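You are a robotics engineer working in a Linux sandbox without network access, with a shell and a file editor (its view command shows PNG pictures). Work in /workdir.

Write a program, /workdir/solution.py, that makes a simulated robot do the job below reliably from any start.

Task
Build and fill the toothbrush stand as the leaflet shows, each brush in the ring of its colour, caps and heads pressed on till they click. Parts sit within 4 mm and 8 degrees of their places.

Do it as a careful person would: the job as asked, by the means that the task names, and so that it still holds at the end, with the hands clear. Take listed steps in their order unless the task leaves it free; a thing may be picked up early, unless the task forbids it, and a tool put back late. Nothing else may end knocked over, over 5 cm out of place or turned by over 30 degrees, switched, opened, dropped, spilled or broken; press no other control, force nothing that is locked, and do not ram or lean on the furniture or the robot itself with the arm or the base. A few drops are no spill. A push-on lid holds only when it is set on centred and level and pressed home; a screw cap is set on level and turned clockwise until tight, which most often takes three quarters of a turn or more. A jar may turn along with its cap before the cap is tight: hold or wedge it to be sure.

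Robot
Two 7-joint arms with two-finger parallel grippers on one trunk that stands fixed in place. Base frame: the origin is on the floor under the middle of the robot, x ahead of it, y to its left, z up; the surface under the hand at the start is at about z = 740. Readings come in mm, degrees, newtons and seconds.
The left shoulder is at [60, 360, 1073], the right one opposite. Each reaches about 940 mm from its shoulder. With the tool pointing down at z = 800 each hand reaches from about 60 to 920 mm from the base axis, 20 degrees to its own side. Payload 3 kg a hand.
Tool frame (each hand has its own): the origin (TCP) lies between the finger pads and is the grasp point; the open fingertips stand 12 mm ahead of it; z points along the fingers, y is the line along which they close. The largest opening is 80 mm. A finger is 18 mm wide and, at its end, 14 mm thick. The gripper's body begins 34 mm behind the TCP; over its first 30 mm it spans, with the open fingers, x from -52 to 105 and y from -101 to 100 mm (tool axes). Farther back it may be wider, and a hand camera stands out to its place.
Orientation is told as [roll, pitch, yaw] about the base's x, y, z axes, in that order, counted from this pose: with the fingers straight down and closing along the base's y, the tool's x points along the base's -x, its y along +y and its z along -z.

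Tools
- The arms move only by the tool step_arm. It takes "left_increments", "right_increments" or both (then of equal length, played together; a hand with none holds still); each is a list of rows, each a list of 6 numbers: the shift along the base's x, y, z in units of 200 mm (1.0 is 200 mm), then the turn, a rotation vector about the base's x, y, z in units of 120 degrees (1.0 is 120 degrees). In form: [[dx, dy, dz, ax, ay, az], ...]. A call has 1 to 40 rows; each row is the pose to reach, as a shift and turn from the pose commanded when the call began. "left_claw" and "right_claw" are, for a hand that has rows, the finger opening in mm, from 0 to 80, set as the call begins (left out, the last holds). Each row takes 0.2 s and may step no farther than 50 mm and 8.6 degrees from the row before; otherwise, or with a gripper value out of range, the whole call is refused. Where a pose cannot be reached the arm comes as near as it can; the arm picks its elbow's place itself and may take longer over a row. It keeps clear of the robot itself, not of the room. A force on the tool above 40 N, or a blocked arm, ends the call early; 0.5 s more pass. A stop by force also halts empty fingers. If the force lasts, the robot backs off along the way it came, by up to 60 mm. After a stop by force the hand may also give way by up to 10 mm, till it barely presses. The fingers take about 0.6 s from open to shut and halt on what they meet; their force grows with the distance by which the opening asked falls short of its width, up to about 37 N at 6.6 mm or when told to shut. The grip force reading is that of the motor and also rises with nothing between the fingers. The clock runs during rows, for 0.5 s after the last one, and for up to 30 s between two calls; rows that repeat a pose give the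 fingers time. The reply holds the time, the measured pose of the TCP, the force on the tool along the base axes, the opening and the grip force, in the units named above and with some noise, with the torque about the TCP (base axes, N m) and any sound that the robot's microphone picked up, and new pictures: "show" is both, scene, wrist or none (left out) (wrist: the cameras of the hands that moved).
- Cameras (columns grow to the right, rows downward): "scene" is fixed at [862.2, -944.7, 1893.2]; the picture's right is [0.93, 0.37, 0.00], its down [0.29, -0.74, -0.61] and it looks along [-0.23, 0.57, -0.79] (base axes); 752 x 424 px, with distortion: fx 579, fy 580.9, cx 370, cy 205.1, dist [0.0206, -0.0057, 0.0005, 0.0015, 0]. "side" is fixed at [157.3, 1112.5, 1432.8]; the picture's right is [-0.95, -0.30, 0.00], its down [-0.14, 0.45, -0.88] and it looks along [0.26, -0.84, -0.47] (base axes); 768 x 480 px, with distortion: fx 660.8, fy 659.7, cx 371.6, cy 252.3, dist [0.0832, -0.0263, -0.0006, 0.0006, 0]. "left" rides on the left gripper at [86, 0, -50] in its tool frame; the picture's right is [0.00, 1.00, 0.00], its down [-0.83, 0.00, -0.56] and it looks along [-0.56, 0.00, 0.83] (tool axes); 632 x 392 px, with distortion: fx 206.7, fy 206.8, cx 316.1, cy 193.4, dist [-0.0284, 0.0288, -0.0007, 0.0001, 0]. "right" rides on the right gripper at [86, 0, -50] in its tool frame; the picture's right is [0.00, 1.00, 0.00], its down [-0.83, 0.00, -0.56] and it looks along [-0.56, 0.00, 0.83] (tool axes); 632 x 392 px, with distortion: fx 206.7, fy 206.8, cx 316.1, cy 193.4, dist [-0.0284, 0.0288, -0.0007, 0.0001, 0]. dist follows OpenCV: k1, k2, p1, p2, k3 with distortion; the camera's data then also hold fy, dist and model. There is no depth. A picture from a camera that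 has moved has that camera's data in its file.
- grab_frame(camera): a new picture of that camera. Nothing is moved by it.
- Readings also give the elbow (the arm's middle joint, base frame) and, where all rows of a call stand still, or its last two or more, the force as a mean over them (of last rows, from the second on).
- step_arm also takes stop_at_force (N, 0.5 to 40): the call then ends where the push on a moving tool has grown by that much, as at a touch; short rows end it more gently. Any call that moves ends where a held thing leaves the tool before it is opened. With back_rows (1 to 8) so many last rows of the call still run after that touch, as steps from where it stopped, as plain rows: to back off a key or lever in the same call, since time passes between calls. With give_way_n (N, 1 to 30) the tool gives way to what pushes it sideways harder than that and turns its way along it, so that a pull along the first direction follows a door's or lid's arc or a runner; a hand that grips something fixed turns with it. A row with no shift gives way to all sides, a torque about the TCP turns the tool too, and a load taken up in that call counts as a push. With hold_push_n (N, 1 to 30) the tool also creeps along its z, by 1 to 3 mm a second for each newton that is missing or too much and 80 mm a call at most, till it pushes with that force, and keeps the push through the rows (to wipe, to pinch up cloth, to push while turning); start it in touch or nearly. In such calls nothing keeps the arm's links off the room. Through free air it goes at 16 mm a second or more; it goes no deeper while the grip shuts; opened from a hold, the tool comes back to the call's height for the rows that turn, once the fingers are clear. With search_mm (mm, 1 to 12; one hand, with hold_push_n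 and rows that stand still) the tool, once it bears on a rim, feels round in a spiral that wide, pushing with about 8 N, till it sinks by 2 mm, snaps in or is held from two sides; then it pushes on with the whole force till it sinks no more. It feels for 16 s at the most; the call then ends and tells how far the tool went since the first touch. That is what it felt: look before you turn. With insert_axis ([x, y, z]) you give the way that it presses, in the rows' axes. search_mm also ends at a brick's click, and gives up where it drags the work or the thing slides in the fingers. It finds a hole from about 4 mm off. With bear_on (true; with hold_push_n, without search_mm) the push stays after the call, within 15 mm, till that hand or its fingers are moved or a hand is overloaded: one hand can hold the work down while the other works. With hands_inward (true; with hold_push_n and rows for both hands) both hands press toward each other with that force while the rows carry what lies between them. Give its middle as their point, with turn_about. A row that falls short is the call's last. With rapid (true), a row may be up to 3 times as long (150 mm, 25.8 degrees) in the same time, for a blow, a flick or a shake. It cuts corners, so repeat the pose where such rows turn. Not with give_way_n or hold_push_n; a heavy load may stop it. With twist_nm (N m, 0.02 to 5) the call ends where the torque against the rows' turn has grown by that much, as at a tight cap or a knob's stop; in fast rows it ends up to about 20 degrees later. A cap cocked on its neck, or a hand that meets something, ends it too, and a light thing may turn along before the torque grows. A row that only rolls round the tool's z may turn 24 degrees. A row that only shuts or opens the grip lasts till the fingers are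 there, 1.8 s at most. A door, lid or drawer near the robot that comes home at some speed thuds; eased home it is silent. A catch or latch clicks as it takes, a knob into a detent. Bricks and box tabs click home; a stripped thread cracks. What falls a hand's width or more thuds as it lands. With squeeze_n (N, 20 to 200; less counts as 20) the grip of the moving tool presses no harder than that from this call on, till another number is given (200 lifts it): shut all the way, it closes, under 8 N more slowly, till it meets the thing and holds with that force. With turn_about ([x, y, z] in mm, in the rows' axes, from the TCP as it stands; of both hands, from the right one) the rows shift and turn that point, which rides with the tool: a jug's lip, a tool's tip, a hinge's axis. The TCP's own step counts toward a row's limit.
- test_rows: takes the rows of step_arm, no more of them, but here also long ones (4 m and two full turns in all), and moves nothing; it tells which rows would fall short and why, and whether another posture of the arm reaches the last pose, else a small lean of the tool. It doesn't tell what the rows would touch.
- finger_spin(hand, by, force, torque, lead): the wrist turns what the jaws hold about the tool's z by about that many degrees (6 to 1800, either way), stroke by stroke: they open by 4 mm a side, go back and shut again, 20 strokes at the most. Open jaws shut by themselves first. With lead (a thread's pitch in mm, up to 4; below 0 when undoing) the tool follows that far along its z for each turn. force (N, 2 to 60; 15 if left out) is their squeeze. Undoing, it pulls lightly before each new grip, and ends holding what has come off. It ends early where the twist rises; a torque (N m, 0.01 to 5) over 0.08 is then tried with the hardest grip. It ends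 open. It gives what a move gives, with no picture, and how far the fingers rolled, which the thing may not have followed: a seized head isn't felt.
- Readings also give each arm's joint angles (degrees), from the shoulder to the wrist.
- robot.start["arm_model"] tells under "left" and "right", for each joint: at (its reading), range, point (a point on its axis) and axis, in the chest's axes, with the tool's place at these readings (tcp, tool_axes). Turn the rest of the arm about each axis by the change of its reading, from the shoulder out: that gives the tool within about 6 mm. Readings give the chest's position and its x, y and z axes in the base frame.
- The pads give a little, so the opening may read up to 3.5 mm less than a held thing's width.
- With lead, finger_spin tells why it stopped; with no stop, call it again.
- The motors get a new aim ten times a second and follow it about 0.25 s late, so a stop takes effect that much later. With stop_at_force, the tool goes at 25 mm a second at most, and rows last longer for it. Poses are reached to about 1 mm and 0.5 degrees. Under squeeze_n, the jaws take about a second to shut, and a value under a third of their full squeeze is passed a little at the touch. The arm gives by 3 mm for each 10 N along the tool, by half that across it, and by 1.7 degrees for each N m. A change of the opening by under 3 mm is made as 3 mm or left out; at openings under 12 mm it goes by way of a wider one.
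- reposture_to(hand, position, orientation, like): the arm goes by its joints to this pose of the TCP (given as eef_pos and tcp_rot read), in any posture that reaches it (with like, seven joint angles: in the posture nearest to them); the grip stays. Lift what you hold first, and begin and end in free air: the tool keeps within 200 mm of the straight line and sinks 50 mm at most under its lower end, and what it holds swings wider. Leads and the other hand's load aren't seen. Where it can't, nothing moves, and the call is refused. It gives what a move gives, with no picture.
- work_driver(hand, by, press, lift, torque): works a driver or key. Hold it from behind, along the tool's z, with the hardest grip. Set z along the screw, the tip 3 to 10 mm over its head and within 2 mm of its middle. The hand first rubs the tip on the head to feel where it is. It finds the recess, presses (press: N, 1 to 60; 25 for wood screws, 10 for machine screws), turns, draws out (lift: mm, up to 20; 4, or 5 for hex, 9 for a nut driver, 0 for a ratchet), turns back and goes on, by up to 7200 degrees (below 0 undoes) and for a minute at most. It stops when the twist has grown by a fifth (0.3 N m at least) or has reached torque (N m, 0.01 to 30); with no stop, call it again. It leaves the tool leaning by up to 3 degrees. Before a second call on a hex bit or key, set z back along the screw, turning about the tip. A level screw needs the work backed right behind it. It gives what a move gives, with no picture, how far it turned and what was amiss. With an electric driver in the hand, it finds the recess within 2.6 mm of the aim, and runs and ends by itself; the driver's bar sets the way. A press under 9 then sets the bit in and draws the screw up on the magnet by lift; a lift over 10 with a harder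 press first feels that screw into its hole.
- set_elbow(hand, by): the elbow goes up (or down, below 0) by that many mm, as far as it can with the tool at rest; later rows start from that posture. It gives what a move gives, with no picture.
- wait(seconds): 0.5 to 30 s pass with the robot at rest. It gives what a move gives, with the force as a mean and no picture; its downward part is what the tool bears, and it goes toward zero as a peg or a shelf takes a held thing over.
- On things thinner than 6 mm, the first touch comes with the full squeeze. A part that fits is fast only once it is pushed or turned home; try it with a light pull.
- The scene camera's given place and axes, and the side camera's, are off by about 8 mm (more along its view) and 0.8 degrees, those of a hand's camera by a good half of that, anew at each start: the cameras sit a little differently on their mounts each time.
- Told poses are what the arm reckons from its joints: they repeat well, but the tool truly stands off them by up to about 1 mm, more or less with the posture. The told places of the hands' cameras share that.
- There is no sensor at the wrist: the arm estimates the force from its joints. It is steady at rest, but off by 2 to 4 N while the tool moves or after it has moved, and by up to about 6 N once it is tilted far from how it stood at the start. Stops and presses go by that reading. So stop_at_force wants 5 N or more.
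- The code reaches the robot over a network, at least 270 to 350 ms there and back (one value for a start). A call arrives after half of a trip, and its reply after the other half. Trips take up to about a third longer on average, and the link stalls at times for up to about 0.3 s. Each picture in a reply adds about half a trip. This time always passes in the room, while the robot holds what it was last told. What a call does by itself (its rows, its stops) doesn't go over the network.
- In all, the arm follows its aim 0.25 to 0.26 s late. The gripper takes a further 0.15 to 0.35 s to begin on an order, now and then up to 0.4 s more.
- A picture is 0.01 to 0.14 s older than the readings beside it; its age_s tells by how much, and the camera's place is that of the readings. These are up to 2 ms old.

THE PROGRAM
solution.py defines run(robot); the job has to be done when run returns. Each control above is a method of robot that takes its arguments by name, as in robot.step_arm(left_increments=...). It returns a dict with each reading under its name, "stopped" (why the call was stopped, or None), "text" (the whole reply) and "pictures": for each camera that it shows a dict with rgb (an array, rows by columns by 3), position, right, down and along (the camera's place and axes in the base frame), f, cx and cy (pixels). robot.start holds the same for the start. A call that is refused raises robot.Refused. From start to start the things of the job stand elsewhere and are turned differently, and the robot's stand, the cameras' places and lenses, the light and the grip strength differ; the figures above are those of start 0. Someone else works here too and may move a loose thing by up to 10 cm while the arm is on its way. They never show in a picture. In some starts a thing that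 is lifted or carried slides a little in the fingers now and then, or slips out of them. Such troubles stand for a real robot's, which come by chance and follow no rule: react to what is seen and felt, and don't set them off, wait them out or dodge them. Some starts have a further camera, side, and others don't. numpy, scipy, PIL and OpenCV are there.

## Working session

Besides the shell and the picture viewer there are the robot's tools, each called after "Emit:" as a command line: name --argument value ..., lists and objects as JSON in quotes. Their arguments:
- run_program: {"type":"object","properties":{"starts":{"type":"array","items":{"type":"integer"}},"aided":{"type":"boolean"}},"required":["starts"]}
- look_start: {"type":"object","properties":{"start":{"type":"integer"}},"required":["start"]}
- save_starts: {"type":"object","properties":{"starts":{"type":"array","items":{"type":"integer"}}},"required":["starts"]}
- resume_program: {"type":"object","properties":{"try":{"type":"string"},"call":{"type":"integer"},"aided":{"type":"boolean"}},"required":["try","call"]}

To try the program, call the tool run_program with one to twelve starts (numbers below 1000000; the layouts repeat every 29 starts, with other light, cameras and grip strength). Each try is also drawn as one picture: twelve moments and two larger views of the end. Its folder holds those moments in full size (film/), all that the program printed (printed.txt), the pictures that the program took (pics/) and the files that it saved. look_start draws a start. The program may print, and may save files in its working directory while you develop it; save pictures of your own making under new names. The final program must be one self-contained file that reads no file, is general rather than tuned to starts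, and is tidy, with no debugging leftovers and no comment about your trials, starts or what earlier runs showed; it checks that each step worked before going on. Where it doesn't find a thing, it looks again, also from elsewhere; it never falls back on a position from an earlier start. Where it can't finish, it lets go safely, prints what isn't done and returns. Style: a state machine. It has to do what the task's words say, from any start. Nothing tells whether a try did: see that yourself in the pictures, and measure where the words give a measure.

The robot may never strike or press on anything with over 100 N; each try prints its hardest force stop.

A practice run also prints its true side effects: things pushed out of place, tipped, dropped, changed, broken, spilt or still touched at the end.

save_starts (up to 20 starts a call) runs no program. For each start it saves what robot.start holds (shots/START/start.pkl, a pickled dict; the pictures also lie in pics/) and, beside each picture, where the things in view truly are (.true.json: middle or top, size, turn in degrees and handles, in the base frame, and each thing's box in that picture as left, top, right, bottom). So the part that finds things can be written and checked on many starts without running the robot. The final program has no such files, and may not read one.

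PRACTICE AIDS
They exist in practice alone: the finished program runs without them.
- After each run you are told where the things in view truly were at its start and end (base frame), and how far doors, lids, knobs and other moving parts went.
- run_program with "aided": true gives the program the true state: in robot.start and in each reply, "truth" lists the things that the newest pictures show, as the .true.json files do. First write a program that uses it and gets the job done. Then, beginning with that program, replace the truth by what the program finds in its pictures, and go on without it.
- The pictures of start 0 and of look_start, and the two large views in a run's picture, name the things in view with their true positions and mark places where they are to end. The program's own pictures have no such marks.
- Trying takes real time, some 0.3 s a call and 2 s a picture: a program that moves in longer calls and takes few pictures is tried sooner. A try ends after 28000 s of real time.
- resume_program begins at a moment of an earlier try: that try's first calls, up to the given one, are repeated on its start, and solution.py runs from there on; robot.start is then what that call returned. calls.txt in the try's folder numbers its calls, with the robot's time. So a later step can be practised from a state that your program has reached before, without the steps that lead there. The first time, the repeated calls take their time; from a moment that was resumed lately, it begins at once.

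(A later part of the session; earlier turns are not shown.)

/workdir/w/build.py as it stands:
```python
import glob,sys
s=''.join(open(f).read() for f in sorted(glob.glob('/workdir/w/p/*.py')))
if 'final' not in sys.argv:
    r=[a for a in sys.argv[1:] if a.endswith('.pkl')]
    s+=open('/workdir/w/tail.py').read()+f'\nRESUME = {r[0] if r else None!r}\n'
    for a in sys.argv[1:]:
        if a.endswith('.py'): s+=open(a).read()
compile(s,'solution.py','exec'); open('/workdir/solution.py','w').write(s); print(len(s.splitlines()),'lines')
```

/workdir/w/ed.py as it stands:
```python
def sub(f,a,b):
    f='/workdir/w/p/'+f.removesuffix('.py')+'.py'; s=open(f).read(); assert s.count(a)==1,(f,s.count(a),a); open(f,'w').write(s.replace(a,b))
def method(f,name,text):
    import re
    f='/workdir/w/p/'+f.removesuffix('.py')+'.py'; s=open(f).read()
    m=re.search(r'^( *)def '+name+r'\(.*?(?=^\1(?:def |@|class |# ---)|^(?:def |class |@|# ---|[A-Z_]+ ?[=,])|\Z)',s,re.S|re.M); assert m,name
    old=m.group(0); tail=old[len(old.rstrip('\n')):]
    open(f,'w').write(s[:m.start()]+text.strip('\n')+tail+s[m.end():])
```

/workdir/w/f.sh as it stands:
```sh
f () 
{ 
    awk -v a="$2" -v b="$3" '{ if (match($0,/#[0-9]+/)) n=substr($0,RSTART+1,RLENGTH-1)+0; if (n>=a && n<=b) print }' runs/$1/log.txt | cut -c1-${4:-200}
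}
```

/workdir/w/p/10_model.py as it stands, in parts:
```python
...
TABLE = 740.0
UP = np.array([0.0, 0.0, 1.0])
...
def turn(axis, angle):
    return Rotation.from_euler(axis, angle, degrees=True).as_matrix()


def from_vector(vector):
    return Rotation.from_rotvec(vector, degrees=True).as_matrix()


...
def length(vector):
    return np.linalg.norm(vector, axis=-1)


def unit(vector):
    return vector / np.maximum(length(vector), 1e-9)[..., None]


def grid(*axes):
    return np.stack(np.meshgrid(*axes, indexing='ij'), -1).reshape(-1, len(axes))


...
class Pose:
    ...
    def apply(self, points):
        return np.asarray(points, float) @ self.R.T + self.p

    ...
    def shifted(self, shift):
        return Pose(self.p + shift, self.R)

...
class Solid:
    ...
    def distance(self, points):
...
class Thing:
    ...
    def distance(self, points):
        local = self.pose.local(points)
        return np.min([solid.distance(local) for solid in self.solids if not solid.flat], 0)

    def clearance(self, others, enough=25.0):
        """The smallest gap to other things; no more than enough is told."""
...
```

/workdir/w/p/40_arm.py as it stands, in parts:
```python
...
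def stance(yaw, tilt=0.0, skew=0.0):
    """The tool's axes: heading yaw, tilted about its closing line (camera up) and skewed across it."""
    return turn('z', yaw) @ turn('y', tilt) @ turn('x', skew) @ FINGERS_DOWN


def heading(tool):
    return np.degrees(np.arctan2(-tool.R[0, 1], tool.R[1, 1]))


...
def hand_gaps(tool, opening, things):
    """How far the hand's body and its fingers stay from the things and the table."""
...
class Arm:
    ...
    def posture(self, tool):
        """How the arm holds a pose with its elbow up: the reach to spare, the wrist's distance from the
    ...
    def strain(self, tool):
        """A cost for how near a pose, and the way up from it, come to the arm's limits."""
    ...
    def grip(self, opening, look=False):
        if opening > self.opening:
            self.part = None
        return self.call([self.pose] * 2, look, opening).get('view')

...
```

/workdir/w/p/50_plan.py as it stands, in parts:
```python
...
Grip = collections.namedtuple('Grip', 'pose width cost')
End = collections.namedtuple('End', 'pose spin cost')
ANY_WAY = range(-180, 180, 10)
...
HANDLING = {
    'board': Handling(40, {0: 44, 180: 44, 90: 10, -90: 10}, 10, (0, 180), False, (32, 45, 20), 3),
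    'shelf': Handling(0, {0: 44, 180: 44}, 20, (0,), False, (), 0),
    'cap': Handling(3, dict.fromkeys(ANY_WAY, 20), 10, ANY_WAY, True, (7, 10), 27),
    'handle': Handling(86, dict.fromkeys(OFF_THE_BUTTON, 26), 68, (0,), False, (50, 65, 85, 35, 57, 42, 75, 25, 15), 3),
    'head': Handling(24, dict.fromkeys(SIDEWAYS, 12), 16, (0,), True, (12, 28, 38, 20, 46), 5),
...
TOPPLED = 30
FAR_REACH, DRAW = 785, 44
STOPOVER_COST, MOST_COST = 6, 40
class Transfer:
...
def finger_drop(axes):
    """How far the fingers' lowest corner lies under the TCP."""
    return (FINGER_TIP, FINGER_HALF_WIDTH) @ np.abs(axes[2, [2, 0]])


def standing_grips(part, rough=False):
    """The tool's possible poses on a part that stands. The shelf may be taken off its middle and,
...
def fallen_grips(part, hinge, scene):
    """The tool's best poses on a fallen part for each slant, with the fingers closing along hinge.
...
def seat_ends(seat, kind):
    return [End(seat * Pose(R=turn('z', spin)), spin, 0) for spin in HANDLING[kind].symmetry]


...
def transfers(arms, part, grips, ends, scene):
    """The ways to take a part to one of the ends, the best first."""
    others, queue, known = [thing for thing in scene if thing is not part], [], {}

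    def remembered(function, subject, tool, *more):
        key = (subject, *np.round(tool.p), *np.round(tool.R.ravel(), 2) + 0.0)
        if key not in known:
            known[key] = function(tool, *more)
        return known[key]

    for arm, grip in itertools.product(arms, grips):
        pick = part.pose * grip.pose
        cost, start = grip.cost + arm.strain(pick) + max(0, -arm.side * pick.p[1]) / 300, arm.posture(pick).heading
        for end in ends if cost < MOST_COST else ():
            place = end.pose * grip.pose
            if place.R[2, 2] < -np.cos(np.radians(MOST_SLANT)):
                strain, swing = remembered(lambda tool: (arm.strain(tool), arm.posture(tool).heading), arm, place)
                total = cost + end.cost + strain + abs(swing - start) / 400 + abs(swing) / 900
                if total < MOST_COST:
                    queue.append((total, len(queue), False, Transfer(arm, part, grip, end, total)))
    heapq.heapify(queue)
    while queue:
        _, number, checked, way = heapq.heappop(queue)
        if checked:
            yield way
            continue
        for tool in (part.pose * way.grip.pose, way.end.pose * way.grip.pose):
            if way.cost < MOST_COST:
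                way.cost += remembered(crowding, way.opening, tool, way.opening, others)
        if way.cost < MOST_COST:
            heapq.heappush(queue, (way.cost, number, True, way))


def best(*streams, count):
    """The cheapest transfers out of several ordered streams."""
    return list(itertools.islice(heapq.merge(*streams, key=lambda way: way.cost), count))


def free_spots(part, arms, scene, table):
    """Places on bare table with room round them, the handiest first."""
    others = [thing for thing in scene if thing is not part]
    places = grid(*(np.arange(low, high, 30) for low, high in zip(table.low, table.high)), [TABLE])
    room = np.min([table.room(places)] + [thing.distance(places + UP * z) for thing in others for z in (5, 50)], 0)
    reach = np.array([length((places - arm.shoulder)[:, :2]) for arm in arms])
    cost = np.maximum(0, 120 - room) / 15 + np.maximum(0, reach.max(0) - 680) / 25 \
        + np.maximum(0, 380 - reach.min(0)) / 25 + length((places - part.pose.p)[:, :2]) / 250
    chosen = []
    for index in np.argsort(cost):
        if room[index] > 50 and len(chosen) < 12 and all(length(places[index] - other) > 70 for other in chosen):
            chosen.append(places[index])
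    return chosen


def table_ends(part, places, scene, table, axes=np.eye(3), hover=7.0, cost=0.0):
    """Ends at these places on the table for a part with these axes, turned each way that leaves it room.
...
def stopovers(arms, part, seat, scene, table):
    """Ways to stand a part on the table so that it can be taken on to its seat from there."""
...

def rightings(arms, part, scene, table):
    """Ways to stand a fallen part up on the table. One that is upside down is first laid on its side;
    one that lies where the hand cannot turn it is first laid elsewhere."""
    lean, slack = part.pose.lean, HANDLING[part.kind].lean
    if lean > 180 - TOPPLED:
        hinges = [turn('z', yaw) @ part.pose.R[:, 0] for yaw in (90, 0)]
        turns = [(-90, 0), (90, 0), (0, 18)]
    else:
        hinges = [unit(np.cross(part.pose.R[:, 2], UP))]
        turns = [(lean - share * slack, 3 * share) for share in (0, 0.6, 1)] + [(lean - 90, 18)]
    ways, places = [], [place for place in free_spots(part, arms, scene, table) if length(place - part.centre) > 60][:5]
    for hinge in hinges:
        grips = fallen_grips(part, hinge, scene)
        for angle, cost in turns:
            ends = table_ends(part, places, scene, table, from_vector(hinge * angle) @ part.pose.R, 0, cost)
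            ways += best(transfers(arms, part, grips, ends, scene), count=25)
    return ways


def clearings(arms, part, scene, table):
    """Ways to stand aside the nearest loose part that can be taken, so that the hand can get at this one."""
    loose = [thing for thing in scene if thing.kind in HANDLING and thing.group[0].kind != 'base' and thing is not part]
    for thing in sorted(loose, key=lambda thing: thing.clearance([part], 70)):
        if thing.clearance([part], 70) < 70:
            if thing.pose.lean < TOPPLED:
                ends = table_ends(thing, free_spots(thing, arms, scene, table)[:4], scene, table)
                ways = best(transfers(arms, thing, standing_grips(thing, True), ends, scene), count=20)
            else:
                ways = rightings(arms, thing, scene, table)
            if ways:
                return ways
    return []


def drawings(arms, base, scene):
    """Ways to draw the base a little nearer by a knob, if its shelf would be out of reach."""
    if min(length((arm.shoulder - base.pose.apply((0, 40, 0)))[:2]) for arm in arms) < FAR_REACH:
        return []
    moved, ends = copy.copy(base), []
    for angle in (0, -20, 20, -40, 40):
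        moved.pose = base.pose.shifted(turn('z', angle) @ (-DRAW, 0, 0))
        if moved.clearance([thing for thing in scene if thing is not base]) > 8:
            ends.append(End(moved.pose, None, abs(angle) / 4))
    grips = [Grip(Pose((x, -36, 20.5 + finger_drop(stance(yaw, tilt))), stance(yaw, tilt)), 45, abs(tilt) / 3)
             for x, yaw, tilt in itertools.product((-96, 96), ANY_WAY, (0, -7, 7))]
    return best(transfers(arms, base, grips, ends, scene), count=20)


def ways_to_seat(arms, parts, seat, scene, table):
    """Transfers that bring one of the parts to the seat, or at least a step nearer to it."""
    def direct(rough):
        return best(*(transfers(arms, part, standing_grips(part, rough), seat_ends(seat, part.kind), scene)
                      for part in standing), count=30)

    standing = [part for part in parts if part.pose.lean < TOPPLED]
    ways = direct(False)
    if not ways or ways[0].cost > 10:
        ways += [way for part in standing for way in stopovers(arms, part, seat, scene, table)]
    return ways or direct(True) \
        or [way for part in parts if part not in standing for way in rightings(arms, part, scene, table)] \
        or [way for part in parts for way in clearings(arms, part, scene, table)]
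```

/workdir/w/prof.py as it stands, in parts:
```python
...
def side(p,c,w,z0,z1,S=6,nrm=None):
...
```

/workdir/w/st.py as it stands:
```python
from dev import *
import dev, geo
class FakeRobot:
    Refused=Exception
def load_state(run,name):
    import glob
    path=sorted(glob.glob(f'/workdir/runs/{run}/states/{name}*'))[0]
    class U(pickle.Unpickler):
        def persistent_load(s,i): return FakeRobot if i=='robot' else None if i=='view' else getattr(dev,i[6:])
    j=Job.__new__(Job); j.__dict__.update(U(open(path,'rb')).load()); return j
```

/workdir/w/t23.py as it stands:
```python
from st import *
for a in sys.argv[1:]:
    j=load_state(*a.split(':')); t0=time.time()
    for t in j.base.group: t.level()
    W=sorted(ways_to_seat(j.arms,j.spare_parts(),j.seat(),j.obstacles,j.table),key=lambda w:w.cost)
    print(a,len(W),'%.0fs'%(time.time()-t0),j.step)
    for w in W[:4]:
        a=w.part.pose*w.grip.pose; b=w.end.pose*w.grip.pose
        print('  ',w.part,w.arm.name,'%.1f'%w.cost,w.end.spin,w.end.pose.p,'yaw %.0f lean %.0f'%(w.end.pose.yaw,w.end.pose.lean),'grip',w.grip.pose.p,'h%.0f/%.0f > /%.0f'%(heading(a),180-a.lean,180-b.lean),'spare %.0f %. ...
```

```bash
cd /workdir; . w/f.sh; f 023_start239 76 146 200 | grep -v "search \|fit base"
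```

```text
   #76 t209 r n2 [ 817.8 -221.9  837.2] h90/14 e[0.4 0.2 0.9] 0.2 F[0.6, -1.1, 1.6] w43.2 q3:10    LOOK
   #77 t211 r n2 [ 816.4 -222.5  820.5] h90/14 e[-0.9 -0.2 -0.7] 0.3 F[-0.7, -0.9, 3.1] w43.2 q3:8    LOOK
== insert #77 ('board', 'white', 122) target [ 817.1 -222.5  748. ] y90.1 l0.0
   #78 t214 r n6 [ 818.  -222.8  814.9] h89/14 e[ 0.6 -0.5  0.6] 0.4 F[0.7, -0.8, 2.4] w43.2 q3:8 {'stop_at_force': 12}   
   #79 t216 r n6 [ 817.7 -222.8  813.9] h90/14 e[ 0.1 -0.3 -0.4] 0.3 F[1.5, 0.6, 2.5] w43.2 q3:8 {'stop_at_force': 12}   
   #80 t218 r n6 [ 817.4 -221.7  814.2] h90/14 e[-0.2  0.8 -0.1] 0.3 F[-1.1, 1.0, 1.1] w43.2 q3:8 {'stop_at_force': 12}   
   #81 t220 r n6 [ 817.5 -222.5  814.5] h90/14 e[ 0.2 -0.4  0.2] 0.3 F[0.4, 0.0, 1.5] w43.2 q3:8 {'stop_at_force': 12}   
== lower #81 ('board', 'white', 122) height 12.2 err(tool) [  0.3  -0.  -12.2] heard False
   #82 t224 r n16 [ 817.9 -222.4  802.4] h90/13 e[0.4 0.1 7.1] 0.1 F[0.0, 0.6, 0.1] w43.2 q3:8 {'stop_at_force': 8}  16 (right hand): the force on the tool changed by as much as 
== release #82 ('board', 'white', 122) height 0.1 err(tool) [ 0.3 -0.4 -0.1] heard False
   #83 t226 r n2 [ 817.4 -222.2  802.4] h90/13 e[-0.5  0.2  0. ] 0.5 F[0.6, 0.2, 0.6] w64.4 q3:8    
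== verify #83 ('board', 'white', 122) 
   #84 t228 r n5 [ 817.3 -222.3  847.6] h90/13 e[-0.1 -0.1 -0.5] 0.0 F[-0.3, -0.9, 0.5] w64.4 q3:8    LOOK
   #85 t230 r n4 [ 817.9 -221.8  892. ] h90/13 e[ 0.5  0.4 -0.1] 0.0 F[0.5, 0.8, 0.5] w64.4 q3:8    LOOK
  fit board v2 d(tool)[0.26, 0.33, 0.41] r[ 0.1  0.7 -0.3] -> [ 817.1 -222.7  747.5] y90.4 l0.7 q0.82/150 c0.55
== next_step #85 ('board', 'white', 122) 
== plan #85 ('shelf', 'white', 0) 
   #86 t236 r n18 [ 539.2 -740.7 1060.1] h-30/0 e[-0.8 -0.7  0.1] 0.4 F[0.3, 1.1, 1.1] w64.4 q3:-25    
== approach #87 ('shelf', 'white', 0) shelf left cost 28.7 spin 0 end [ 817.1 -100.1  806. ] tilt 31>31
   #88 t240 l n16 [872.4 315.2 844.3] h93/31 e[ 0.1 -0.7  0.4] 0.2 F[2.1, -2.0, -0.3] w56.4 q3:-11    LOOK
  fit shelf v1 d(tool)[0.55, 0.96, 0.16] r[ 0.  -0.  -0.1] -> [869.5 285.4 756.9] y-93.4 l0.0 q0.96/490 c0.97
   #89 t242 l n3 [871.4 316.3 791.7] h93/31 e[ 0.1  1.  -0.1] 0.1 F[1.4, -0.9, -0.3] w56.4 q3:-9    LOOK
  fit shelf v2 d(tool)[-0.17, 0.22, 0.01] r[ 0.  0. -0.] -> [869.3 285.5 756.9] y-93.4 l0.0 q0.95/880 c0.99
== grasp #89 ('shelf', 'white', 0) 
   #90 t244 l n1 [871.4 315.  788. ] h92/31 e[ 0.3 -0.5  0.3] 0.4 F[2.7, -1.4, -0.5] w56.4 q3:-9    
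   #91 t245 l n5 [870.7 315.5 771.5] h93/31 e[-0.4  0.  -0.3] 0.1 F[1.9, -0.9, 0.2] w56.4 q3:-9 {'stop_at_force': 10}   
   #92 t246 l n1 [870.8 315.4 771.6] h93/31 e[ 0.1 -0.1  0.1] 0.0 F[1.7, -0.8, -0.1] w56.4 q3:-9    LOOK
  fit shelf v1 d(tool)[-0.04, 0.04, 0.15] r[-0.  0.  0.] -> [869.3 285.5 756.8] y-93.4 l0.0 q0.98/331 c0.84
  fit shelf v3 d(tool)[-0.1, 0.03, 0.13] r[ 0.  0. -0.] -> [869.3 285.5 756.8] y-93.4 l0.0 q0.96/1212 c0.95
   #93 t249 l n2 [871.  315.4 772.4] h93/31 e[0.2 0.  0.8] 0.0 F[1.7, -1.2, 2.4] w44.0 q3:-9    LOOK
  fit shelf v1 d(tool)[-0.14, -0.76, 0.0] r[ 0.  -0.   1.7] -> [870.1 285.7 756.9] y-94.9 l0.9 q0.32/321 c0.45
== carry #93 ('shelf', 'white', 0) 
   #94 t255 l n23 [815.2 -70.2 880.3] h98/31 e[-0.5  0.1 -1. ] 0.3 F[1.1, 0.2, -1.4] w43.6 q3:-12    LOOK
== align #94 ('shelf', 'white', 0) 
   #95 t256 l n2 [814.8 -71.4 865.1] h98/30 e[-0.2  0.2 -0.3] 0.3 F[0.6, 0.2, -0.5] w43.6 q3:-12    LOOK
   #96 t259 l n2 [815.6 -71.8 850.5] h97/31 e[ 0.7 -0.2  0.3] 0.5 F[1.8, 0.1, 0.2] w43.6 q3:-11    LOOK
== insert #96 ('shelf', 'white', 0) target [ 816.3 -101.4  805.9] y-89.9 l0.0
   #97 t262 l n6 [814.4 -71.5 844. ] h98/31 e[-0.5  0.1  0.8] 0.1 F[2.9, -0.2, -0.1] w43.6 q3:-11 {'stop_at_force': 12}   
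   #98 t264 l n6 [815.1 -71.1 842.8] h98/31 e[ 0.4  0.4 -0.4] 0.1 F[2.4, -0.3, -0.3] w43.6 q3:-11 {'stop_at_force': 12}   
   #99 t267 l n6 [814.5 -71.9 842.8] h98/31 e[-0.5 -0.6 -0.4] 0.1 F[2.0, -0.3, -2.0] w43.6 q3:-11 {'stop_at_force': 12}   
   #100 t269 l n6 [814.6 -71.6 843.4] h98/31 e[-0.1  0.2  0.2] 0.1 F[2.3, -0.7, -2.5] w43.6 q3:-11 {'stop_at_force': 12}   
== lower #100 ('shelf', 'white', 0) height 22.2 err(tool) [ -0.    0.3 -22.2] heard False
   #101 t271 l n25 [815.1 -71.2 841.6] h98/31 e[ 0.5  0.4 27.4] 0.1 F[1.9, -1.1, -1.0] w43.6 q3:-11 {'stop_at_force': 8}  8 (left hand): the force on the tool changed by as much as w 
== missed #101 ('shelf', 'white', 0) height 20.5 err(tool) [ -0.3  -0.3 -20.5] heard False
   #102 t273 l n4 [815.1 -71.1 881.2] h98/31 e[0.  0.1 0.1] 0.1 F[1.8, -1.4, -0.1] w43.6 q3:-12    LOOK
== align #102 ('shelf', 'white', 0) 
   #103 t274 l n2 [814.7 -72.5 864.9] h98/31 e[-0.4 -0.7 -0.3] 0.1 F[1.3, -0.9, -1.3] w43.6 q3:-11    LOOK
   #104 t277 l n2 [814.9 -71.3 849.5] h98/30 e[-0.1  0.5 -0.7] 0.4 F[0.7, -0.7, -0.9] w43.6 q3:-11    LOOK
== insert #104 ('shelf', 'white', 0) target [ 816.4 -101.6  805.8] y-89.9 l0.0
   #105 t280 l n6 [815.4 -71.9 844.4] h97/31 e[ 0.4 -0.1  1.2] 0.4 F[1.4, 0.0, 0.2] w43.6 q3:-10 {'stop_at_force': 12}   
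== lower #105 ('shelf', 'white', 0) height 23.3 err(tool) [  0.1  -0.2 -23.3] heard False
   #106 t283 l n26 [815.5 -72.  841.8] h97/31 e[ 0.1 -0.1 27.7] 0.2 F[1.1, 0.3, 0.1] w43.6 q3:-10 {'stop_at_force': 8}  8 (left hand): the force on the tool changed by as much as w 
== missed #106 ('shelf', 'white', 0) height 20.7 err(tool) [  0.3  -0.3 -20.7] heard False
   #107 t300 l n3 [817.2 -72.6 842.3] h97/31 e[ 1.7 -0.6  0.5] 0.8 F[-1.1, -1.6, 9.8] w43.6 q3:-9 {'hold_push_n': 10, 'search_mm': 3, 'insert_axis': [0, 0, -1]}   
   #108 t302 l n4 [817.2 -70.9 874.9] h97/31 e[ 0.   1.7 -6. ] 0.8 F[1.2, -1.5, 0.1] w43.6 q3:-10    LOOK
== align #108 ('shelf', 'white', 0) 
   #109 t304 l n2 [814.8 -72.2 865.2] h98/31 e[-0.2 -0.7  0.1] 0.3 F[2.8, -0.3, 0.1] w43.6 q3:-10    LOOK
   #110 t306 l n2 [815.4 -70.9 850.3] h98/31 e[0.4 0.8 0.3] 0.3 F[2.4, -0.3, 0.2] w43.6 q3:-10    LOOK
  SHIFT [1.7 0.8 0.6] r[0.  8.1 1.5]
== carry #110 ('shelf', 'white', 0) 
   #111 t311 l n10 [815.  -73.  884.9] h98/23 e[-0.1 -0.5 -1. ] 0.3 F[1.8, -0.9, -0.4] w43.6 q3:-15    LOOK
== align #111 ('shelf', 'white', 0) 
   #112 t312 l n2 [814.5 -72.4 870.7] h98/23 e[-0.5  0.2  0.6] 0.3 F[2.3, -1.4, -0.5] w43.6 q3:-15    LOOK
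   #113 t315 l n2 [814.4 -72.8 854.8] h98/23 e[-0.8 -0.2 -0.3] 0.2 F[2.2, -0.8, -0.7] w43.6 q3:-15    LOOK
  SHIFT [-2.7 -0.7  1. ] r[-0.  -7.6 -1.5]
== carry #113 ('shelf', 'white', 0) 
   #114 t320 l n7 [816.4 -72.6 883.8] h98/30 e[1.2 0.2 0.4] 0.3 F[1.8, -1.6, -0.4] w43.6 q3:-10    LOOK
== align #114 ('shelf', 'white', 0) 
   #115 t321 l n2 [815.2 -72.7 867.5] h98/30 e[ 0.1 -0.   0. ] 0.3 F[1.7, -0.7, -0.5] w43.6 q3:-10    LOOK
   #116 t324 l n2 [814.6 -73.1 852.2] h98/30 e[-0.6 -0.4 -0.3] 0.2 F[2.0, -1.0, -0.5] w43.6 q3:-9    LOOK
== insert #116 ('shelf', 'white', 0) target [ 816.4 -101.6  805.9] y-90.0 l0.0
   #117 t327 l n6 [815.1 -72.7 846.2] h98/30 e[-0.1  0.1  0.8] 0.3 F[2.2, -0.8, 0.6] w43.6 q3:-9 {'stop_at_force': 12}   
== lower #117 ('shelf', 'white', 0) height 22.7 err(tool) [ -0.1   0.1 -22.7] heard False
   #118 t330 l n25 [815.7 -72.8 841.7] h98/30 e[ 0.6 -0.1 25.2] 0.1 F[1.5, -1.0, 0.5] w43.6 q3:-9 {'stop_at_force': 8}  9 (left hand): the force on the tool changed by as much as w 
   #119 t333 l n23 [816.  -72.6 841.7] h98/30 e[ 0.3  0.2 27.2] 0.4 F[1.4, -1.6, 0.6] w43.6 q3:-9 {'stop_at_force': 15}  11 (left hand): the force on the tool changed by as much as  
== missed #119 ('shelf', 'white', 0) height 18.3 err(tool) [ -0.   -0.9 -18.3] heard False
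   #120 t335 l n4 [815.5 -72.2 882.8] h98/30 e[-0.5  0.4 -0.6] 0.4 F[2.5, -0.6, 0.0] w43.6 q3:-9    LOOK
== align #120 ('shelf', 'white', 0) 
   #121 t336 l n2 [815.1 -73.2 867.3] h98/30 e[-0.1 -0.4 -0.1] 0.5 F[1.2, -0.8, -0.1] w43.6 q3:-9    LOOK
  SHIFT [ 1.4  0.4 -0.1] r[-0.   3.7  0.7]
== carry #121 ('shelf', 'white', 0) 
   #122 t340 l n6 [815.3 -72.  885.9] h98/27 e[0.2 0.6 0.7] 0.1 F[1.1, -1.7, -0.3] w43.6 q3:-12    LOOK
== align #122 ('shelf', 'white', 0) 
   #123 t341 l n2 [815.  -72.8 868.9] h98/27 e[ 0.  -0.3 -0.4] 0.1 F[1.6, -1.6, -1.9] w43.6 q3:-12    LOOK
   #124 t344 l n2 [814.8 -73.  854.2] h98/27 e[-0.2 -0.5 -0.1] 0.1 F[1.3, -1.2, -1.6] w43.6 q3:-11    LOOK
== insert #124 ('shelf', 'white', 0) target [ 816.3 -101.5  805.9] y-89.9 l0.0
   #125 t348 l n6 [815.6 -72.2 847.9] h98/27 e[0.5 0.3 0.7] 0.2 F[1.3, -0.3, -0.2] w43.6 q3:-11 {'stop_at_force': 12}   
   #126 t350 l n6 [815.2 -72.  846.7] h98/27 e[-0.2  0.4 -0.5] 0.2 F[0.4, -1.0, 0.5] w43.6 q3:-11 {'stop_at_force': 12}   
   #127 t352 l n6 [815.4 -72.9 847.5] h98/26 e[ 0.3 -0.6  0.3] 0.4 F[1.9, -2.1, 0.6] w43.6 q3:-11 {'stop_at_force': 12}   
   #128 t354 l n6 [815.  -72.3 846.4] h97/27 e[-0.2  0.3 -0.8] 0.5 F[1.4, -0.4, -0.4] w43.6 q3:-11 {'stop_at_force': 12}   
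== lower #128 ('shelf', 'white', 0) height 21.3 err(tool) [ -0.2   0.3 -21.3] heard False
   #129 t357 l n24 [815.4 -72.4 841.6] h97/27 e[ 0.4 -0.1 23.5] 0.0 F[1.4, -2.0, 1.5] w43.6 q3:-10 {'stop_at_force': 8}  10 (left hand): the force on the tool changed by as much as  
   #130 t360 l n22 [815.3 -72.5 841.6] h97/27 e[-0.1 -0.1 25.5] 0.1 F[1.3, -1.1, 0.5] w43.6 q3:-10 {'stop_at_force': 15}  11 (left hand): the force on the tool changed by as much as  
== missed #130 ('shelf', 'white', 0) height 16.4 err(tool) [  0.   -0.  -16.4] heard False
   #131 t377 l n3 [813.8 -76.1 841.4] h97/27 e[-1.5 -3.6 -0.2] 0.8 F[-1.2, 0.0, 7.3] w43.6 q3:-10 {'hold_push_n': 10, 'search_mm': 3, 'insert_axis': [0, 0, -1]}   
   #132 t379 l n4 [813.8 -75.5 881. ] h97/26 e[ 0.   0.6 -4.4] 0.9 F[1.2, -1.4, 0.6] w43.6 q3:-11    LOOK
== align #132 ('shelf', 'white', 0) 
   #133 t380 l n2 [815.1 -72.2 868.9] h98/27 e[-0.2  0.3 -0.4] 0.4 F[0.6, -1.6, 0.8] w43.6 q3:-10    LOOK
  SHIFT [-0.   0.  -3.2] r[ 0. -0. -0.]
== carry #133 ('shelf', 'white', 0) 
   #134 t384 l n4 [815.8 -73.4 881.9] h98/27 e[ 0.5 -0.9 -0.2] 0.2 F[0.1, 0.0, 0.6] w43.6 q3:-11    LOOK
== align #134 ('shelf', 'white', 0) 
   #135 t385 l n2 [814.9 -71.9 866.1] h97/27 e[-0.2  0.5  0.1] 0.4 F[0.4, 0.2, 0.5] w43.6 q3:-10    LOOK
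   #136 t388 l n2 [815.2 -71.9 851.4] h98/27 e[0.1 0.6 0.3] 0.3 F[0.6, -0.1, 0.3] w43.6 q3:-10    LOOK
== insert #136 ('shelf', 'white', 0) target [ 816.3 -101.5  806. ] y-89.9 l0.0
   #137 t392 l n6 [814.7 -73.1 844.2] h98/27 e[-0.3 -0.7  0.1] 0.2 F[0.9, -0.8, 0.0] w43.6 q3:-10 {'stop_at_force': 12}   
   #138 t394 l n6 [814.6 -72.2 844.2] h98/27 e[-0.3  0.5  0.1] 0.2 F[1.0, -1.0, -0.7] w43.6 q3:-10 {'stop_at_force': 12}   
   #139 t396 l n6 [814.7 -72.1 843.7] h98/27 e[-0.1  0.2 -0.4] 0.5 F[2.2, -0.7, -1.0] w43.6 q3:-9 {'stop_at_force': 12}   
== lower #139 ('shelf', 'white', 0) height 21.8 err(tool) [ -0.2   0.3 -21.8] heard False
   #140 t398 l n25 [814.9 -73.1 841.5] h98/27 e[ 0.2 -1.  26.6] 0.0 F[1.5, 0.1, -0.1] w43.6 q3:-9 {'stop_at_force': 8}  8 (left hand): the force on the tool changed by as much as w 
== missed #140 ('shelf', 'white', 0) height 19.6 err(tool) [  0.8   0.2 -19.6] heard False
== set_down #140 ('shelf', 'white', 0) 
   #141 t400 l n3 [815.4 -72.5 881.3] h98/27 e[ 0.5  0.6 -0.6] 0.0 F[1.2, -1.0, -1.0] w43.6 q3:-10    
== give_up #141 ('shelf', 'white', 0) 
== set_down #141 ('shelf', 'white', 0) 
   #142 t401 l n1 [815.6 -72.5 882.4] h98/27 e[0.2 0.  0.5] 0.0 F[1.3, -1.1, -0.2] w43.6 q3:-10    
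== give_up #142 ('shelf', 'white', 0) 
   #143 t404 l n33 [815.3 -73.5 841.4] h98/27 e[-0.3 -1.  89.4] 0.1 F[0.6, -0.7, -0.3] w43.6 q3:-9 {'stop_at_force': 8}  14 (left hand): the force on the tool changed by as much as  
   #144 t406 l n2 [815.2 -72.3 841.4] h98/27 e[-0.1  1.2  0. ] 0.1 F[0.6, -1.2, -1.0] w55.6 q3:-9    
   #145 t407 l n3 [815.2 -72.1 960.7] h98/27 e[ 0.   0.2 -0.7] 0.1 F[2.0, 0.2, -0.3] w55.6 q3:-10    
== finish #145 ('shelf', 'white', 0) 
   #146 t412 l n21 [ 539.9  739.5 1060.9] h30/0 e[-0.1 -0.5  0.9] 0.2 F[1.1, 0.2, 0.4] w55.6 q3:-33    
```

```bash
cd /workdir; . w/f.sh; f 023_start268 60 205 190 | grep "^==\|orient\|locate\|SLIP\|cannot\|SHIFT" | grep -v "next_step\|== carry\|== align\|== verify\|== grasp"; f 023_start202 112 124 200
```

```text
== plan #61 ('board', 'white', 122) 
== approach #62 ('board', 'white', 122) board left cost 7.5 spin None end [560. -90. 747.] tilt 0>0
== lower #70 ('board', 'white', 122) height 15.7 err(tool) [ -0.6   0.3 -15.7] heard False
== release #71 ('board', 'white', 122) height -7.2 err(tool) [-0.5  0.3  7.2] heard False
== plan #74 ('board', 'white', 122) 
== approach #77 ('board', 'white', 122) board right cost 1.3 spin 180 end [ 820.  -216.8  748. ] tilt 0>0
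   SLIPPED [ 587.6 -103.9  834.7] 0.0 stopped in row 5 (right hand): the held thing left the tool; the commanded pose is now the measured one
== slipped #84 ('board', 'white', 122) 
== find #86 ('board', 'white', 122) board [ 587.4 -103.7  740. ] y117.8 l0.0
  locate board 0.87 [ 549.3 -105.7  750.7] y-71.5 l96.4
== examine #92 ('board', 'white', 122) board [ 549.3 -105.7  750.7] y-71.5 l96.4
  locate board 0.82 [ 548.9 -105.   745.6] y-72.4 l91.0
  orient board [ 548.8 -105.   745.3] y-72.5 l90.2 centre [ 563.2 -151.3  745.1] axis [0.3, -0.95, -0.0] b0.80
== plan #100 ('board', 'white', 122) 
== approach #101 ('board', 'white', 122) board right cost 23.3 spin None end [560.  -90.  745.1] tilt 3>3
== lower #109 ('board', 'white', 122) height 13.8 err(tool) [  0.3  -0.1 -13.8] heard False
== release #110 ('board', 'white', 122) height 0.2 err(tool) [-0.5 -0.5 -0.2] heard False
== examine #113 ('board', 'white', 122) board [560.  -90.  745.1] y-132.5 l90.0
  locate board 0.81 [561.3 -90.2 745.1] y-133.4 l90.6
  orient board [561.2 -90.1 745.5] y-133.2 l90.5 centre [ 528.  -125.5  745.1] axis [-0.68, -0.73, -0.01] b0.80
== plan #120 ('board', 'white', 122) 
== approach #123 ('board', 'white', 122) board left cost 23.9 spin None end [ 620. -150.  745.] tilt 0>0
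== lower #131 ('board', 'white', 122) height 14.1 err(tool) [  0.1  -0.3 -14.1] heard False
== release #132 ('board', 'white', 122) height -0.4 err(tool) [-0.   0.2  0.4] heard False
== examine #135 ('board', 'white', 122) board [ 620. -150.  745.] y106.8 l90.0
  locate board 0.80 [ 619.2 -149.9  744.8] y107.1 l90.1
  orient board [ 619.3 -149.9  745.2] y107.5 l90.1 centre [ 605.1 -103.5  745.2] axis [-0.29, 0.96, -0.0] b0.79
== plan #146 ('board', 'white', 122) 
== approach #147 ('board', 'white', 122) board right cost 23.6 spin None end [ 590.  -330.   745.2] tilt 0>0
== lower #156 ('board', 'white', 122) height 14.1 err(tool) [  0.3   0.2 -14.1] heard False
== release #157 ('board', 'white', 122) height -0.0 err(tool) [-0.4 -0.4  0. ] heard False
== examine #160 ('board', 'white', 122) board [ 590.  -330.   745.2] y17.5 l90.0
  locate board 0.78 [ 590.7 -330.4  745.1] y17.0 l90.0
  orient board [ 590.7 -330.4  745.1] y17.0 l90.0 centre [ 637.  -315.8  745.2] axis [0.95, 0.3, 0.0] b0.77
== plan #168 ('board', 'white', 122) 
== approach #169 ('board', 'white', 122) board right cost 19.4 spin None end [530.   90.  740.3] tilt 24>63
== lower #177 ('board', 'white', 122) height 14.1 err(tool) [  0.4   0.  -14.1] heard False
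== release #178 ('board', 'white', 122) height -0.0 err(tool) [ 0.  -0.2  0. ] heard False
== examine #181 ('board', 'white', 122) board [530.   90.  740.3] y-13.0 l3.0
  locate board 0.85 [529.7  89.7 740.6] y-12.8 l0.4
  orient board [529.8  89.7 740. ] y-12.7 l0.0 centre [529.8  89.7 788.5] axis [0.0, -0.0, 1.0] b0.82
== plan #192 ('board', 'white', 122) 
== approach #194 ('board', 'white', 122) board right cost 1.7 spin 0 end [ 820.  -216.8  748. ] tilt 0>0
  SHIFT [ 0.  -0.   3.4] r[ 0.  0. -0.]
   #122 t248 l n20 [ 539.8  740.2 1060.1] h30/0 e[-0.2  0.2  0.1] 0.4 F[0.0, -0.9, 0.1] w56.2 q3:-24    
== plan #122 ('cap', 'white', -122) 
== approach #123 ('cap', 'white', -122) cap left cost 6.2 spin 80 end [707.9  96.2 816. ] tilt 14>14
   #124 t256 l n21 [768.6 262.7 874.6] h-133/12 e[ 0.3 -0.2  0.2] 0.3 F[-0.2, 0.3, -0.7] w40.3 q3:6    
```

```bash
cd /workdir/w; cat > e2.py <<'EOF'
from ed import *
method('50_plan','rightings','''
def hinges(part):
    """The level axes round which a fallen part may be turned up."""
    if part.pose.lean > 180 - TOPPLED:
        return [turn('z', yaw) @ part.pose.R[:, 0] for yaw in (90, 0)]
    return [unit(np.cross(part.pose.R[:, 2], UP))]


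def rightings(arms, part, scene, table):
    """Ways to stand a fallen part up on the table. One that is upside down is first laid on its side."""
    lean, slack, ways = part.pose.lean, HANDLING[part.kind].lean, []
    turns = [(-90, 0), (90, 0)] if lean > 180 - TOPPLED else [(lean - share * slack, 3 * share) for share in (0, 0.6, 1)]
    places = [place for place in free_spots(part, arms, scene, table) if length(place - part.centre) > 60][:7]
    for hinge in hinges(part):
        grips = fallen_grips(part, hinge, scene)
        for angle, cost in turns:
            ends = table_ends(part, places, scene, table, from_vector(hinge * angle) @ part.pose.R, 0, cost)
            ways += best(transfers(arms, part, grips, ends, scene), count=25)
    return ways


def relayings(arms, part, scene, table):
    """Ways to lay a fallen part elsewhere, if possible so that it can be stood up from there."""
    hinge, lean, parked = hinges(part)[0], part.pose.lean, copy.copy(part)
    axes = from_vector(hinge * (0 if lean > 180 - TOPPLED else lean - 90)) @ part.pose.R
    grips, others, fallback = fallen_grips(part, hinge, scene), [thing for thing in scene if thing is not part], []
    places = sorted(free_spots(part, arms, scene, table)[:8], key=lambda place: -room_at(place[None], others, table)[0])
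    for end in table_ends(part, places[:3], scene, table, axes, 0)[::2] if grips else ():
        ways, parked.pose = best(transfers(arms, part, grips, [end], scene), count=6), end.pose
        if ways and rightings(arms, parked, others, table):
            return ways
        fallback += ways
    return fallback
''')
sub('50_plan','''def free_spots(part, arms, scene, table):''','''def room_at(places, things, table):
    """How far the table is free round each place."""
    return np.min([table.room(places)] + [thing.distance(places + UP * z) for thing in things for z in (5, 50)], 0)


def free_spots(part, arms, scene, table):''')
sub('50_plan','''    others = [thing for thing in scene if thing is not part]
    places = grid(*(np.arange(low, high, 30) for low, high in zip(table.low, table.high)), [TABLE])
    room = np.min([table.room(places)] + [thing.distance(places + UP * z) for thing in others for z in (5, 50)], 0)
''','''    places = grid(*(np.arange(low, high, 30) for low, high in zip(table.low, table.high)), [TABLE])
    room = room_at(places, [thing for thing in scene if thing is not part], table)
''')
method('50_plan','ways_to_seat','''
def ways_to_seat(arms, parts, seat, scene, table):
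    """Transfers that bring one of the parts to the seat, or at least a step nearer to it."""
    def direct(rough):
        return best(*(transfers(arms, part, standing_grips(part, rough), seat_ends(seat, part.kind), scene)
                      for part in standing), count=30)

    standing = [part for part in parts if part.pose.lean < TOPPLED]
    fallen, ways = [part for part in parts if part not in standing], direct(False)
    if not ways or ways[0].cost > 10:
        ways += [way for part in standing for way in stopovers(arms, part, seat, scene, table)]
    for remedy, subjects in ((rightings, fallen), (relayings, fallen), (clearings, parts)):
        ways = ways or [way for part in subjects for way in remedy(arms, part, scene, table)]
    return ways or direct(True)
''')
sub('50_plan',"""                ways = rightings(arms, thing, scene, table)
""","""                ways = relayings(arms, thing, scene, table)
""")
method('50_plan','drawings','''
def drawings(arms, base, scene):
    """Ways to draw the base a little nearer if its shelf would be out of reach, best by the knob at its farther end."""
    def remoteness(x, y):
        return min(length((arm.shoulder - base.pose.apply((x, y, 0)))[:2]) for arm in arms)

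    if remoteness(0, 40) < FAR_REACH:
        return []
    moved, ends = copy.copy(base), []
    for angle in (0, -20, 20, -40, 40):
        moved.pose = base.pose.shifted(turn('z', angle) @ (-DRAW, 0, 0))
        if moved.clearance([thing for thing in scene if thing is not base]) > 8:
            ends.append(End(moved.pose, None, abs(angle) / 4))
    grips = [Grip(Pose((x, -36, 20.5 + finger_drop(stance(yaw, tilt))), stance(yaw, tilt)), 45,
                  abs(tilt) / 3 + 12 * (remoteness(x, 40) < remoteness(-x, 40)))
             for x, yaw, tilt in itertools.product((-96, 96), ANY_WAY, (0, -7, 7, 14))]
    return best(transfers(arms, base, grips, ends, scene), count=20)
''')
sub('50_plan',"""        cost, start = grip.cost + arm.strain(pick) + max(0, -arm.side * pick.p[1]) / 300, arm.posture(pick).heading
""","""        cost = 0 if arm.part else grip.cost + arm.strain(pick) + max(0, -arm.side * pick.p[1]) / 300
        start = arm.posture(pick).heading
""")
sub('50_plan',"""        for tool in (part.pose * way.grip.pose, way.end.pose * way.grip.pose):
            if way.cost < MOST_COST:
                way.cost += remembered(crowding, way.opening, tool, way.opening, others)
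""","""        for pose in [way.end.pose] if way.arm.part else [part.pose, way.end.pose]:
            if way.cost < MOST_COST:
                way.cost += remembered(crowding, way.opening, pose * way.grip.pose, way.opening, others)
""")
sub('50_plan','"""The ways to take a part to one of the ends, the best first."""','"""The ways to take a part to one of the ends, the best first. An arm that holds it need not pick it up."""')
EOF
python3 e2.py; python3 t23.py 023_start268:0100_plan 023_start268:0120_plan 023_start268:0146_plan 021_start181:0235_plan 021_start173:0316_plan | grep -v "^   .*XXX" | awk '/^0/{c=0} {if (c++<3) print}'; ls ../runs/023_start239/states | head -3;  cat > t29.py <<'EOF'
from st import *
j=load_state('023_start239','0040_find')
for w in drawings(j.arms,j.base,j.obstacles)[:5]:
    a=j.base.pose*w.grip.pose; print(w.arm.name,w.cost,a.p,heading(a),180-a.lean,w.end.pose.p,w.arm.posture(a).spare,hand_gaps(a,w.opening,[t for t in j.obstacles if t is not j.base]))
EOF
python3 t29.py
```

```text
023_start268:0100_plan 6 22s Step(kind='board', colour='white', place=(122, 40, 8))
   board right 5.7 None [ 590.  -330.   745.1] yaw -132 lean 90 grip [-10.9    0.05  30.82] h107/6 > /6 spare 243 269 [16.8  2.8]
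   board right 5.9 None [ 590.  -330.   745.1] yaw -132 lean 90 grip [-10.48   0.05  31.42] h107/3 > /3 spare 246 277 [17.6  2.8]
023_start268:0120_plan 6 24s Step(kind='board', colour='white', place=(122, 40, 8))
   board right 5.4 None [ 590. -330.  745.] yaw -133 lean 90 grip [-10.85  -0.    30.77] h47/6 > /6 spare 236 269 [25.   2.8]
   board right 5.4 None [ 590. -330.  745.] yaw -133 lean 90 grip [-10.43  -0.    31.37] h47/3 > /3 spare 246 277 [25.   2.8]
023_start268:0146_plan 6 30s Step(kind='board', colour='white', place=(122, 40, 8))
   board right 6.1 None [ 590.   -330.    745.17] yaw -132 lean 90 grip [-10.88   0.09  43.84] h-73/6 > /6 spare 195 279 [18.2  2.8]
   board right 6.1 None [ 590.   -330.    745.17] yaw -132 lean 90 grip [-10.     0.08  31.99] h-73/0 > /0 spare 196 285 [14.8  2.8]
021_start181:0235_plan 6 31s Step(kind='handle', colour='blue', place=(26.0, 40, 8))
   blue handle right 7.8 None [ 590.   -330.    752.77] yaw 70 lean 90 grip [ 7.51  2.22 49.32] h-94/3 > /5 spare 120 266 [6.3 2.5]
   blue handle right 7.9 None [ 590.   -330.    752.77] yaw 70 lean 90 grip [ 7.9   2.34 48.85] h-94/6 > /8 spare 119 263 [4.8 2.6]
021_start173:0316_plan 6 18s Step(kind='head', colour='green', place=(-26.0, 40, 120))
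   green head left 3.5 None [540.   350.   747.59] yaw 91 lean 90 grip [-7.03 -5.76  9.91] h131/12 > /13 spare 82 286 [25.   8.5]
   green head left 3.5 None [540.   350.   747.59] yaw 91 lean 90 grip [-6.77 -5.54 10.46] h131/9 > /10 spare 73 294 [25.   8.5]
0040_find.pkl
0046_plan.pkl
0056_carry.pkl
right 2.5760082706646936 [762.43  -4.95 773.03] 15.903286098677228 0.021930551406825316 [764.1  -96.74 740.11] 14.299944566672707 [np.float64(21.677414737940524), np.float64(20.620617223814293)]
right 2.585112076618016 [762.43  -4.95 773.03] -24.09671145666757 0.021930551406825316 [764.1  -96.74 740.11] 14.299944566672707 [np.float64(21.794769013100446), np.float64(20.614171329622422)]
right 2.5871193810417608 [762.43  -4.95 773.03] 25.903285438037845 0.021930551406825316 [764.1  -96.74 740.11] 14.299944566672707 [25.0, np.float64(20.617839025085345)]
right 2.5962231875198154 [762.43  -4.95 773.03] -34.09671126828706 0.021930551406825316 [764.1  -96.74 740.11] 14.299944566672707 [25.0, np.float64(20.612174240784384)]
right 2.6073342987017916 [762.43  -4.95 773.03] -44.09671133206569 0.021930551406825316 [764.1  -96.74 740.11] 14.299944566672707 [25.0, np.float64(20.610507028173174)]
```

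```bash
cd /workdir/w; cat x_drop.py; python3 build.py
```

```text
# ======================= experiment: let parts fall on purpose
_carry = Job.carry
def carry(self):
    if 'drops' not in _G:
        rng = np.random.default_rng(int(abs(sum(self.robot.start['left_eef_pos']) * 10)) + SEED)
        kinds = rng.choice(KINDS, NDROP, replace=False)
        _G['drops'] = {rng.choice([i for i, s in enumerate(STEPS) if s.kind == k]): rng.uniform(0.15, 0.9) for k in kinds}
    i = STEPS.index(self.step)
    if i in _G['drops'] and self.way.to_seat:
        f = _G['drops'].pop(i); arm = self.arm
        poses = sum(arm.through(arm.route(self.tool_for(self.entry + 40), self.obstacles), 32, 7.8), [])
        poses = poses[:max(2, int(f * len(poses)))]
        arm.move(*poses[1::3], poses[-1])
        _log('   DROP', self.part, self.part.pose.p); print(f"DROP #{_G['n']} {self.part}", end='; ')
        arm.call([arm.pose.shifted((poses[-1].p - poses[-2].p) * 0.3)] * 2, claw=min(80, arm.opening + 6))
        arm.part = None
        raise Slipped
    return _carry(self)
Job.carry = carry
KINDS = ['board', 'shelf', 'cap', 'handle', 'head', 'timer', 'dispenser', 'cup']; NDROP = 3; SEED = 0
2128 lines
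```

Emit:
run_program --starts '[297,326]'

```text
start 297: the program ran to its end; ended at 968 s after 380 calls; force stops 0; side effects: none; picture: runs/024_start297/film.png
truly, at the start (base frame, mm): bamboo base middle [808.0, -97.0, 753.0], turned -84.0 degrees; side board middle [667.0, 252.0, 784.0], turned -95.0 degrees; rinsing cup middle [582.0, 25.0, 775.0], turned 85.0 degrees; side board middle [662.0, 192.0, 784.0], turned -95.0 degrees; rinsing cup middle [550.0, 194.0, 775.0], turned 67.0 degrees; brush shelf middle [870.0, 286.0, 762.0], turned -93.0 degrees; pink brush handle middle [768.0, -428.0, 810.0], turned -94.0 degrees; green brush handle middle [776.0, -328.0, 810.0], turned -94.0 degrees; blue brush handle middle [765.0, -478.0, 810.0], turned -94.0 degrees; orange brush handle middle [772.0, -378.0, 810.0], turned -94.0 degrees; toothpaste dispenser middle [538.0, -205.0, 789.0], turned 115.0 degrees; sand timer middle [650.0, 3.0, 774.0], turned 136.0 degrees; pin cap middle [704.0, 81.0, 747.0], turned -28.0 degrees; pin cap middle [668.0, 388.0, 747.0], turned -32.0 degrees; pink brush head middle [722.0, -374.0, 778.0], turned -94.0 degrees; green brush head middle [715.0, -474.0, 778.0], turned -94.0 degrees
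truly, at the end (base frame, mm): bamboo base middle [774.0, -95.0, 753.0], turned -80.0 degrees; side board middle [834.0, -208.0, 787.0], turned -80.0 degrees; rinsing cup middle [721.0, -6.0, 793.0], turned 100.0 degrees; side board middle [793.0, 32.0, 787.0], turned -80.0 degrees; rinsing cup middle [755.0, -196.0, 793.0], turned 71.0 degrees; brush shelf middle [814.0, -88.0, 811.0], turned -80.0 degrees; pink brush handle middle [800.0, -11.0, 812.0], turned -81.0 degrees; green brush handle middle [809.0, -62.0, 812.0], turned -80.0 degrees; blue brush handle middle [818.0, -114.0, 812.0], turned -80.0 degrees; orange brush handle middle [827.0, -165.0, 812.0], turned -81.0 degrees; toothpaste dispenser middle [733.0, -74.0, 797.0], turned 110.0 degrees; sand timer middle [743.0, -129.0, 782.0], turned 135.0 degrees; pin cap middle [834.0, -208.0, 823.0], turned -29.0 degrees; pin cap middle [793.0, 32.0, 823.0], turned -133.0 degrees; pink brush head middle [799.0, -11.0, 892.0], turned -81.0 degrees; green brush head middle [808.0, -62.0, 892.0], turned -81.0 degrees
find #37 None base [807.9 ; plan #73 board ; plan #105 shelf ; The stand is built and filled.
| placed 17 calls 380 cpu 107

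start 326: the program ran to its end; ended at 231 s after 80 calls; force stops 0; side effects: none; picture: runs/024_start326/film.png
truly, at the start (base frame, mm): bamboo base middle [808.0, -97.0, 753.0], turned -84.0 degrees; side board middle [667.0, 252.0, 784.0], turned -95.0 degrees; rinsing cup middle [582.0, 25.0, 775.0], turned 85.0 degrees; side board middle [662.0, 192.0, 784.0], turned -95.0 degrees; rinsing cup middle [550.0, 195.0, 775.0], turned 67.0 degrees; brush shelf middle [870.0, 286.0, 762.0], turned -93.0 degrees; pink brush handle middle [769.0, -428.0, 810.0], turned -94.0 degrees; green brush handle middle [776.0, -328.0, 810.0], turned -94.0 degrees; blue brush handle middle [765.0, -477.0, 810.0], turned -94.0 degrees; orange brush handle middle [772.0, -378.0, 810.0], turned -94.0 degrees; toothpaste dispenser middle [538.0, -205.0, 789.0], turned 115.0 degrees; sand timer middle [650.0, 3.0, 774.0], turned 136.0 degrees; pin cap middle [704.0, 81.0, 747.0], turned -28.0 degrees; pin cap middle [668.0, 388.0, 747.0], turned -32.0 degrees; pink brush head middle [722.0, -374.0, 778.0], turned -94.0 degrees; green brush head middle [715.0, -474.0, 778.0], turned -94.0 degrees
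truly, at the end (base frame, mm): bamboo base middle [845.0, -43.0, 753.0], turned -86.0 degrees; side board middle [877.0, 81.0, 787.0], turned 94.0 degrees; rinsing cup middle [582.0, 25.0, 775.0], turned 85.0 degrees; side board middle [894.0, -162.0, 787.0], turned -85.0 degrees; rinsing cup middle [550.0, 195.0, 775.0], turned 67.0 degrees; brush shelf middle [870.0, 286.0, 762.0], turned -93.0 degrees; pink brush handle middle [769.0, -428.0, 810.0], turned -94.0 degrees; green brush handle middle [776.0, -328.0, 810.0], turned -94.0 degrees; blue brush handle middle [765.0, -477.0, 810.0], turned -94.0 degrees; orange brush handle middle [772.0, -378.0, 810.0], turned -94.0 degrees; toothpaste dispenser middle [538.0, -205.0, 789.0], turned 115.0 degrees; sand timer middle [650.0, 3.0, 774.0], turned 136.0 degrees; pin cap middle [704.0, 81.0, 747.0], turned -28.0 degrees; pin cap middle [668.0, 388.0, 747.0], turned -32.0 degrees; pink brush head middle [722.0, -374.0, 778.0], turned -94.0 degrees; green brush head middle [715.0, -474.0, 778.0], turned -94.0 degrees
find #35 None base [808.4 ; plan #79 shelf ; give_up #79 shelf ; Not done: shelf, cap, cap, pink handle, green handle, blue handle, orange handle, pink head, green head, blue head, orange head, timer, dispenser, cup, cup.
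| placed 2 calls 80 cpu 26
```

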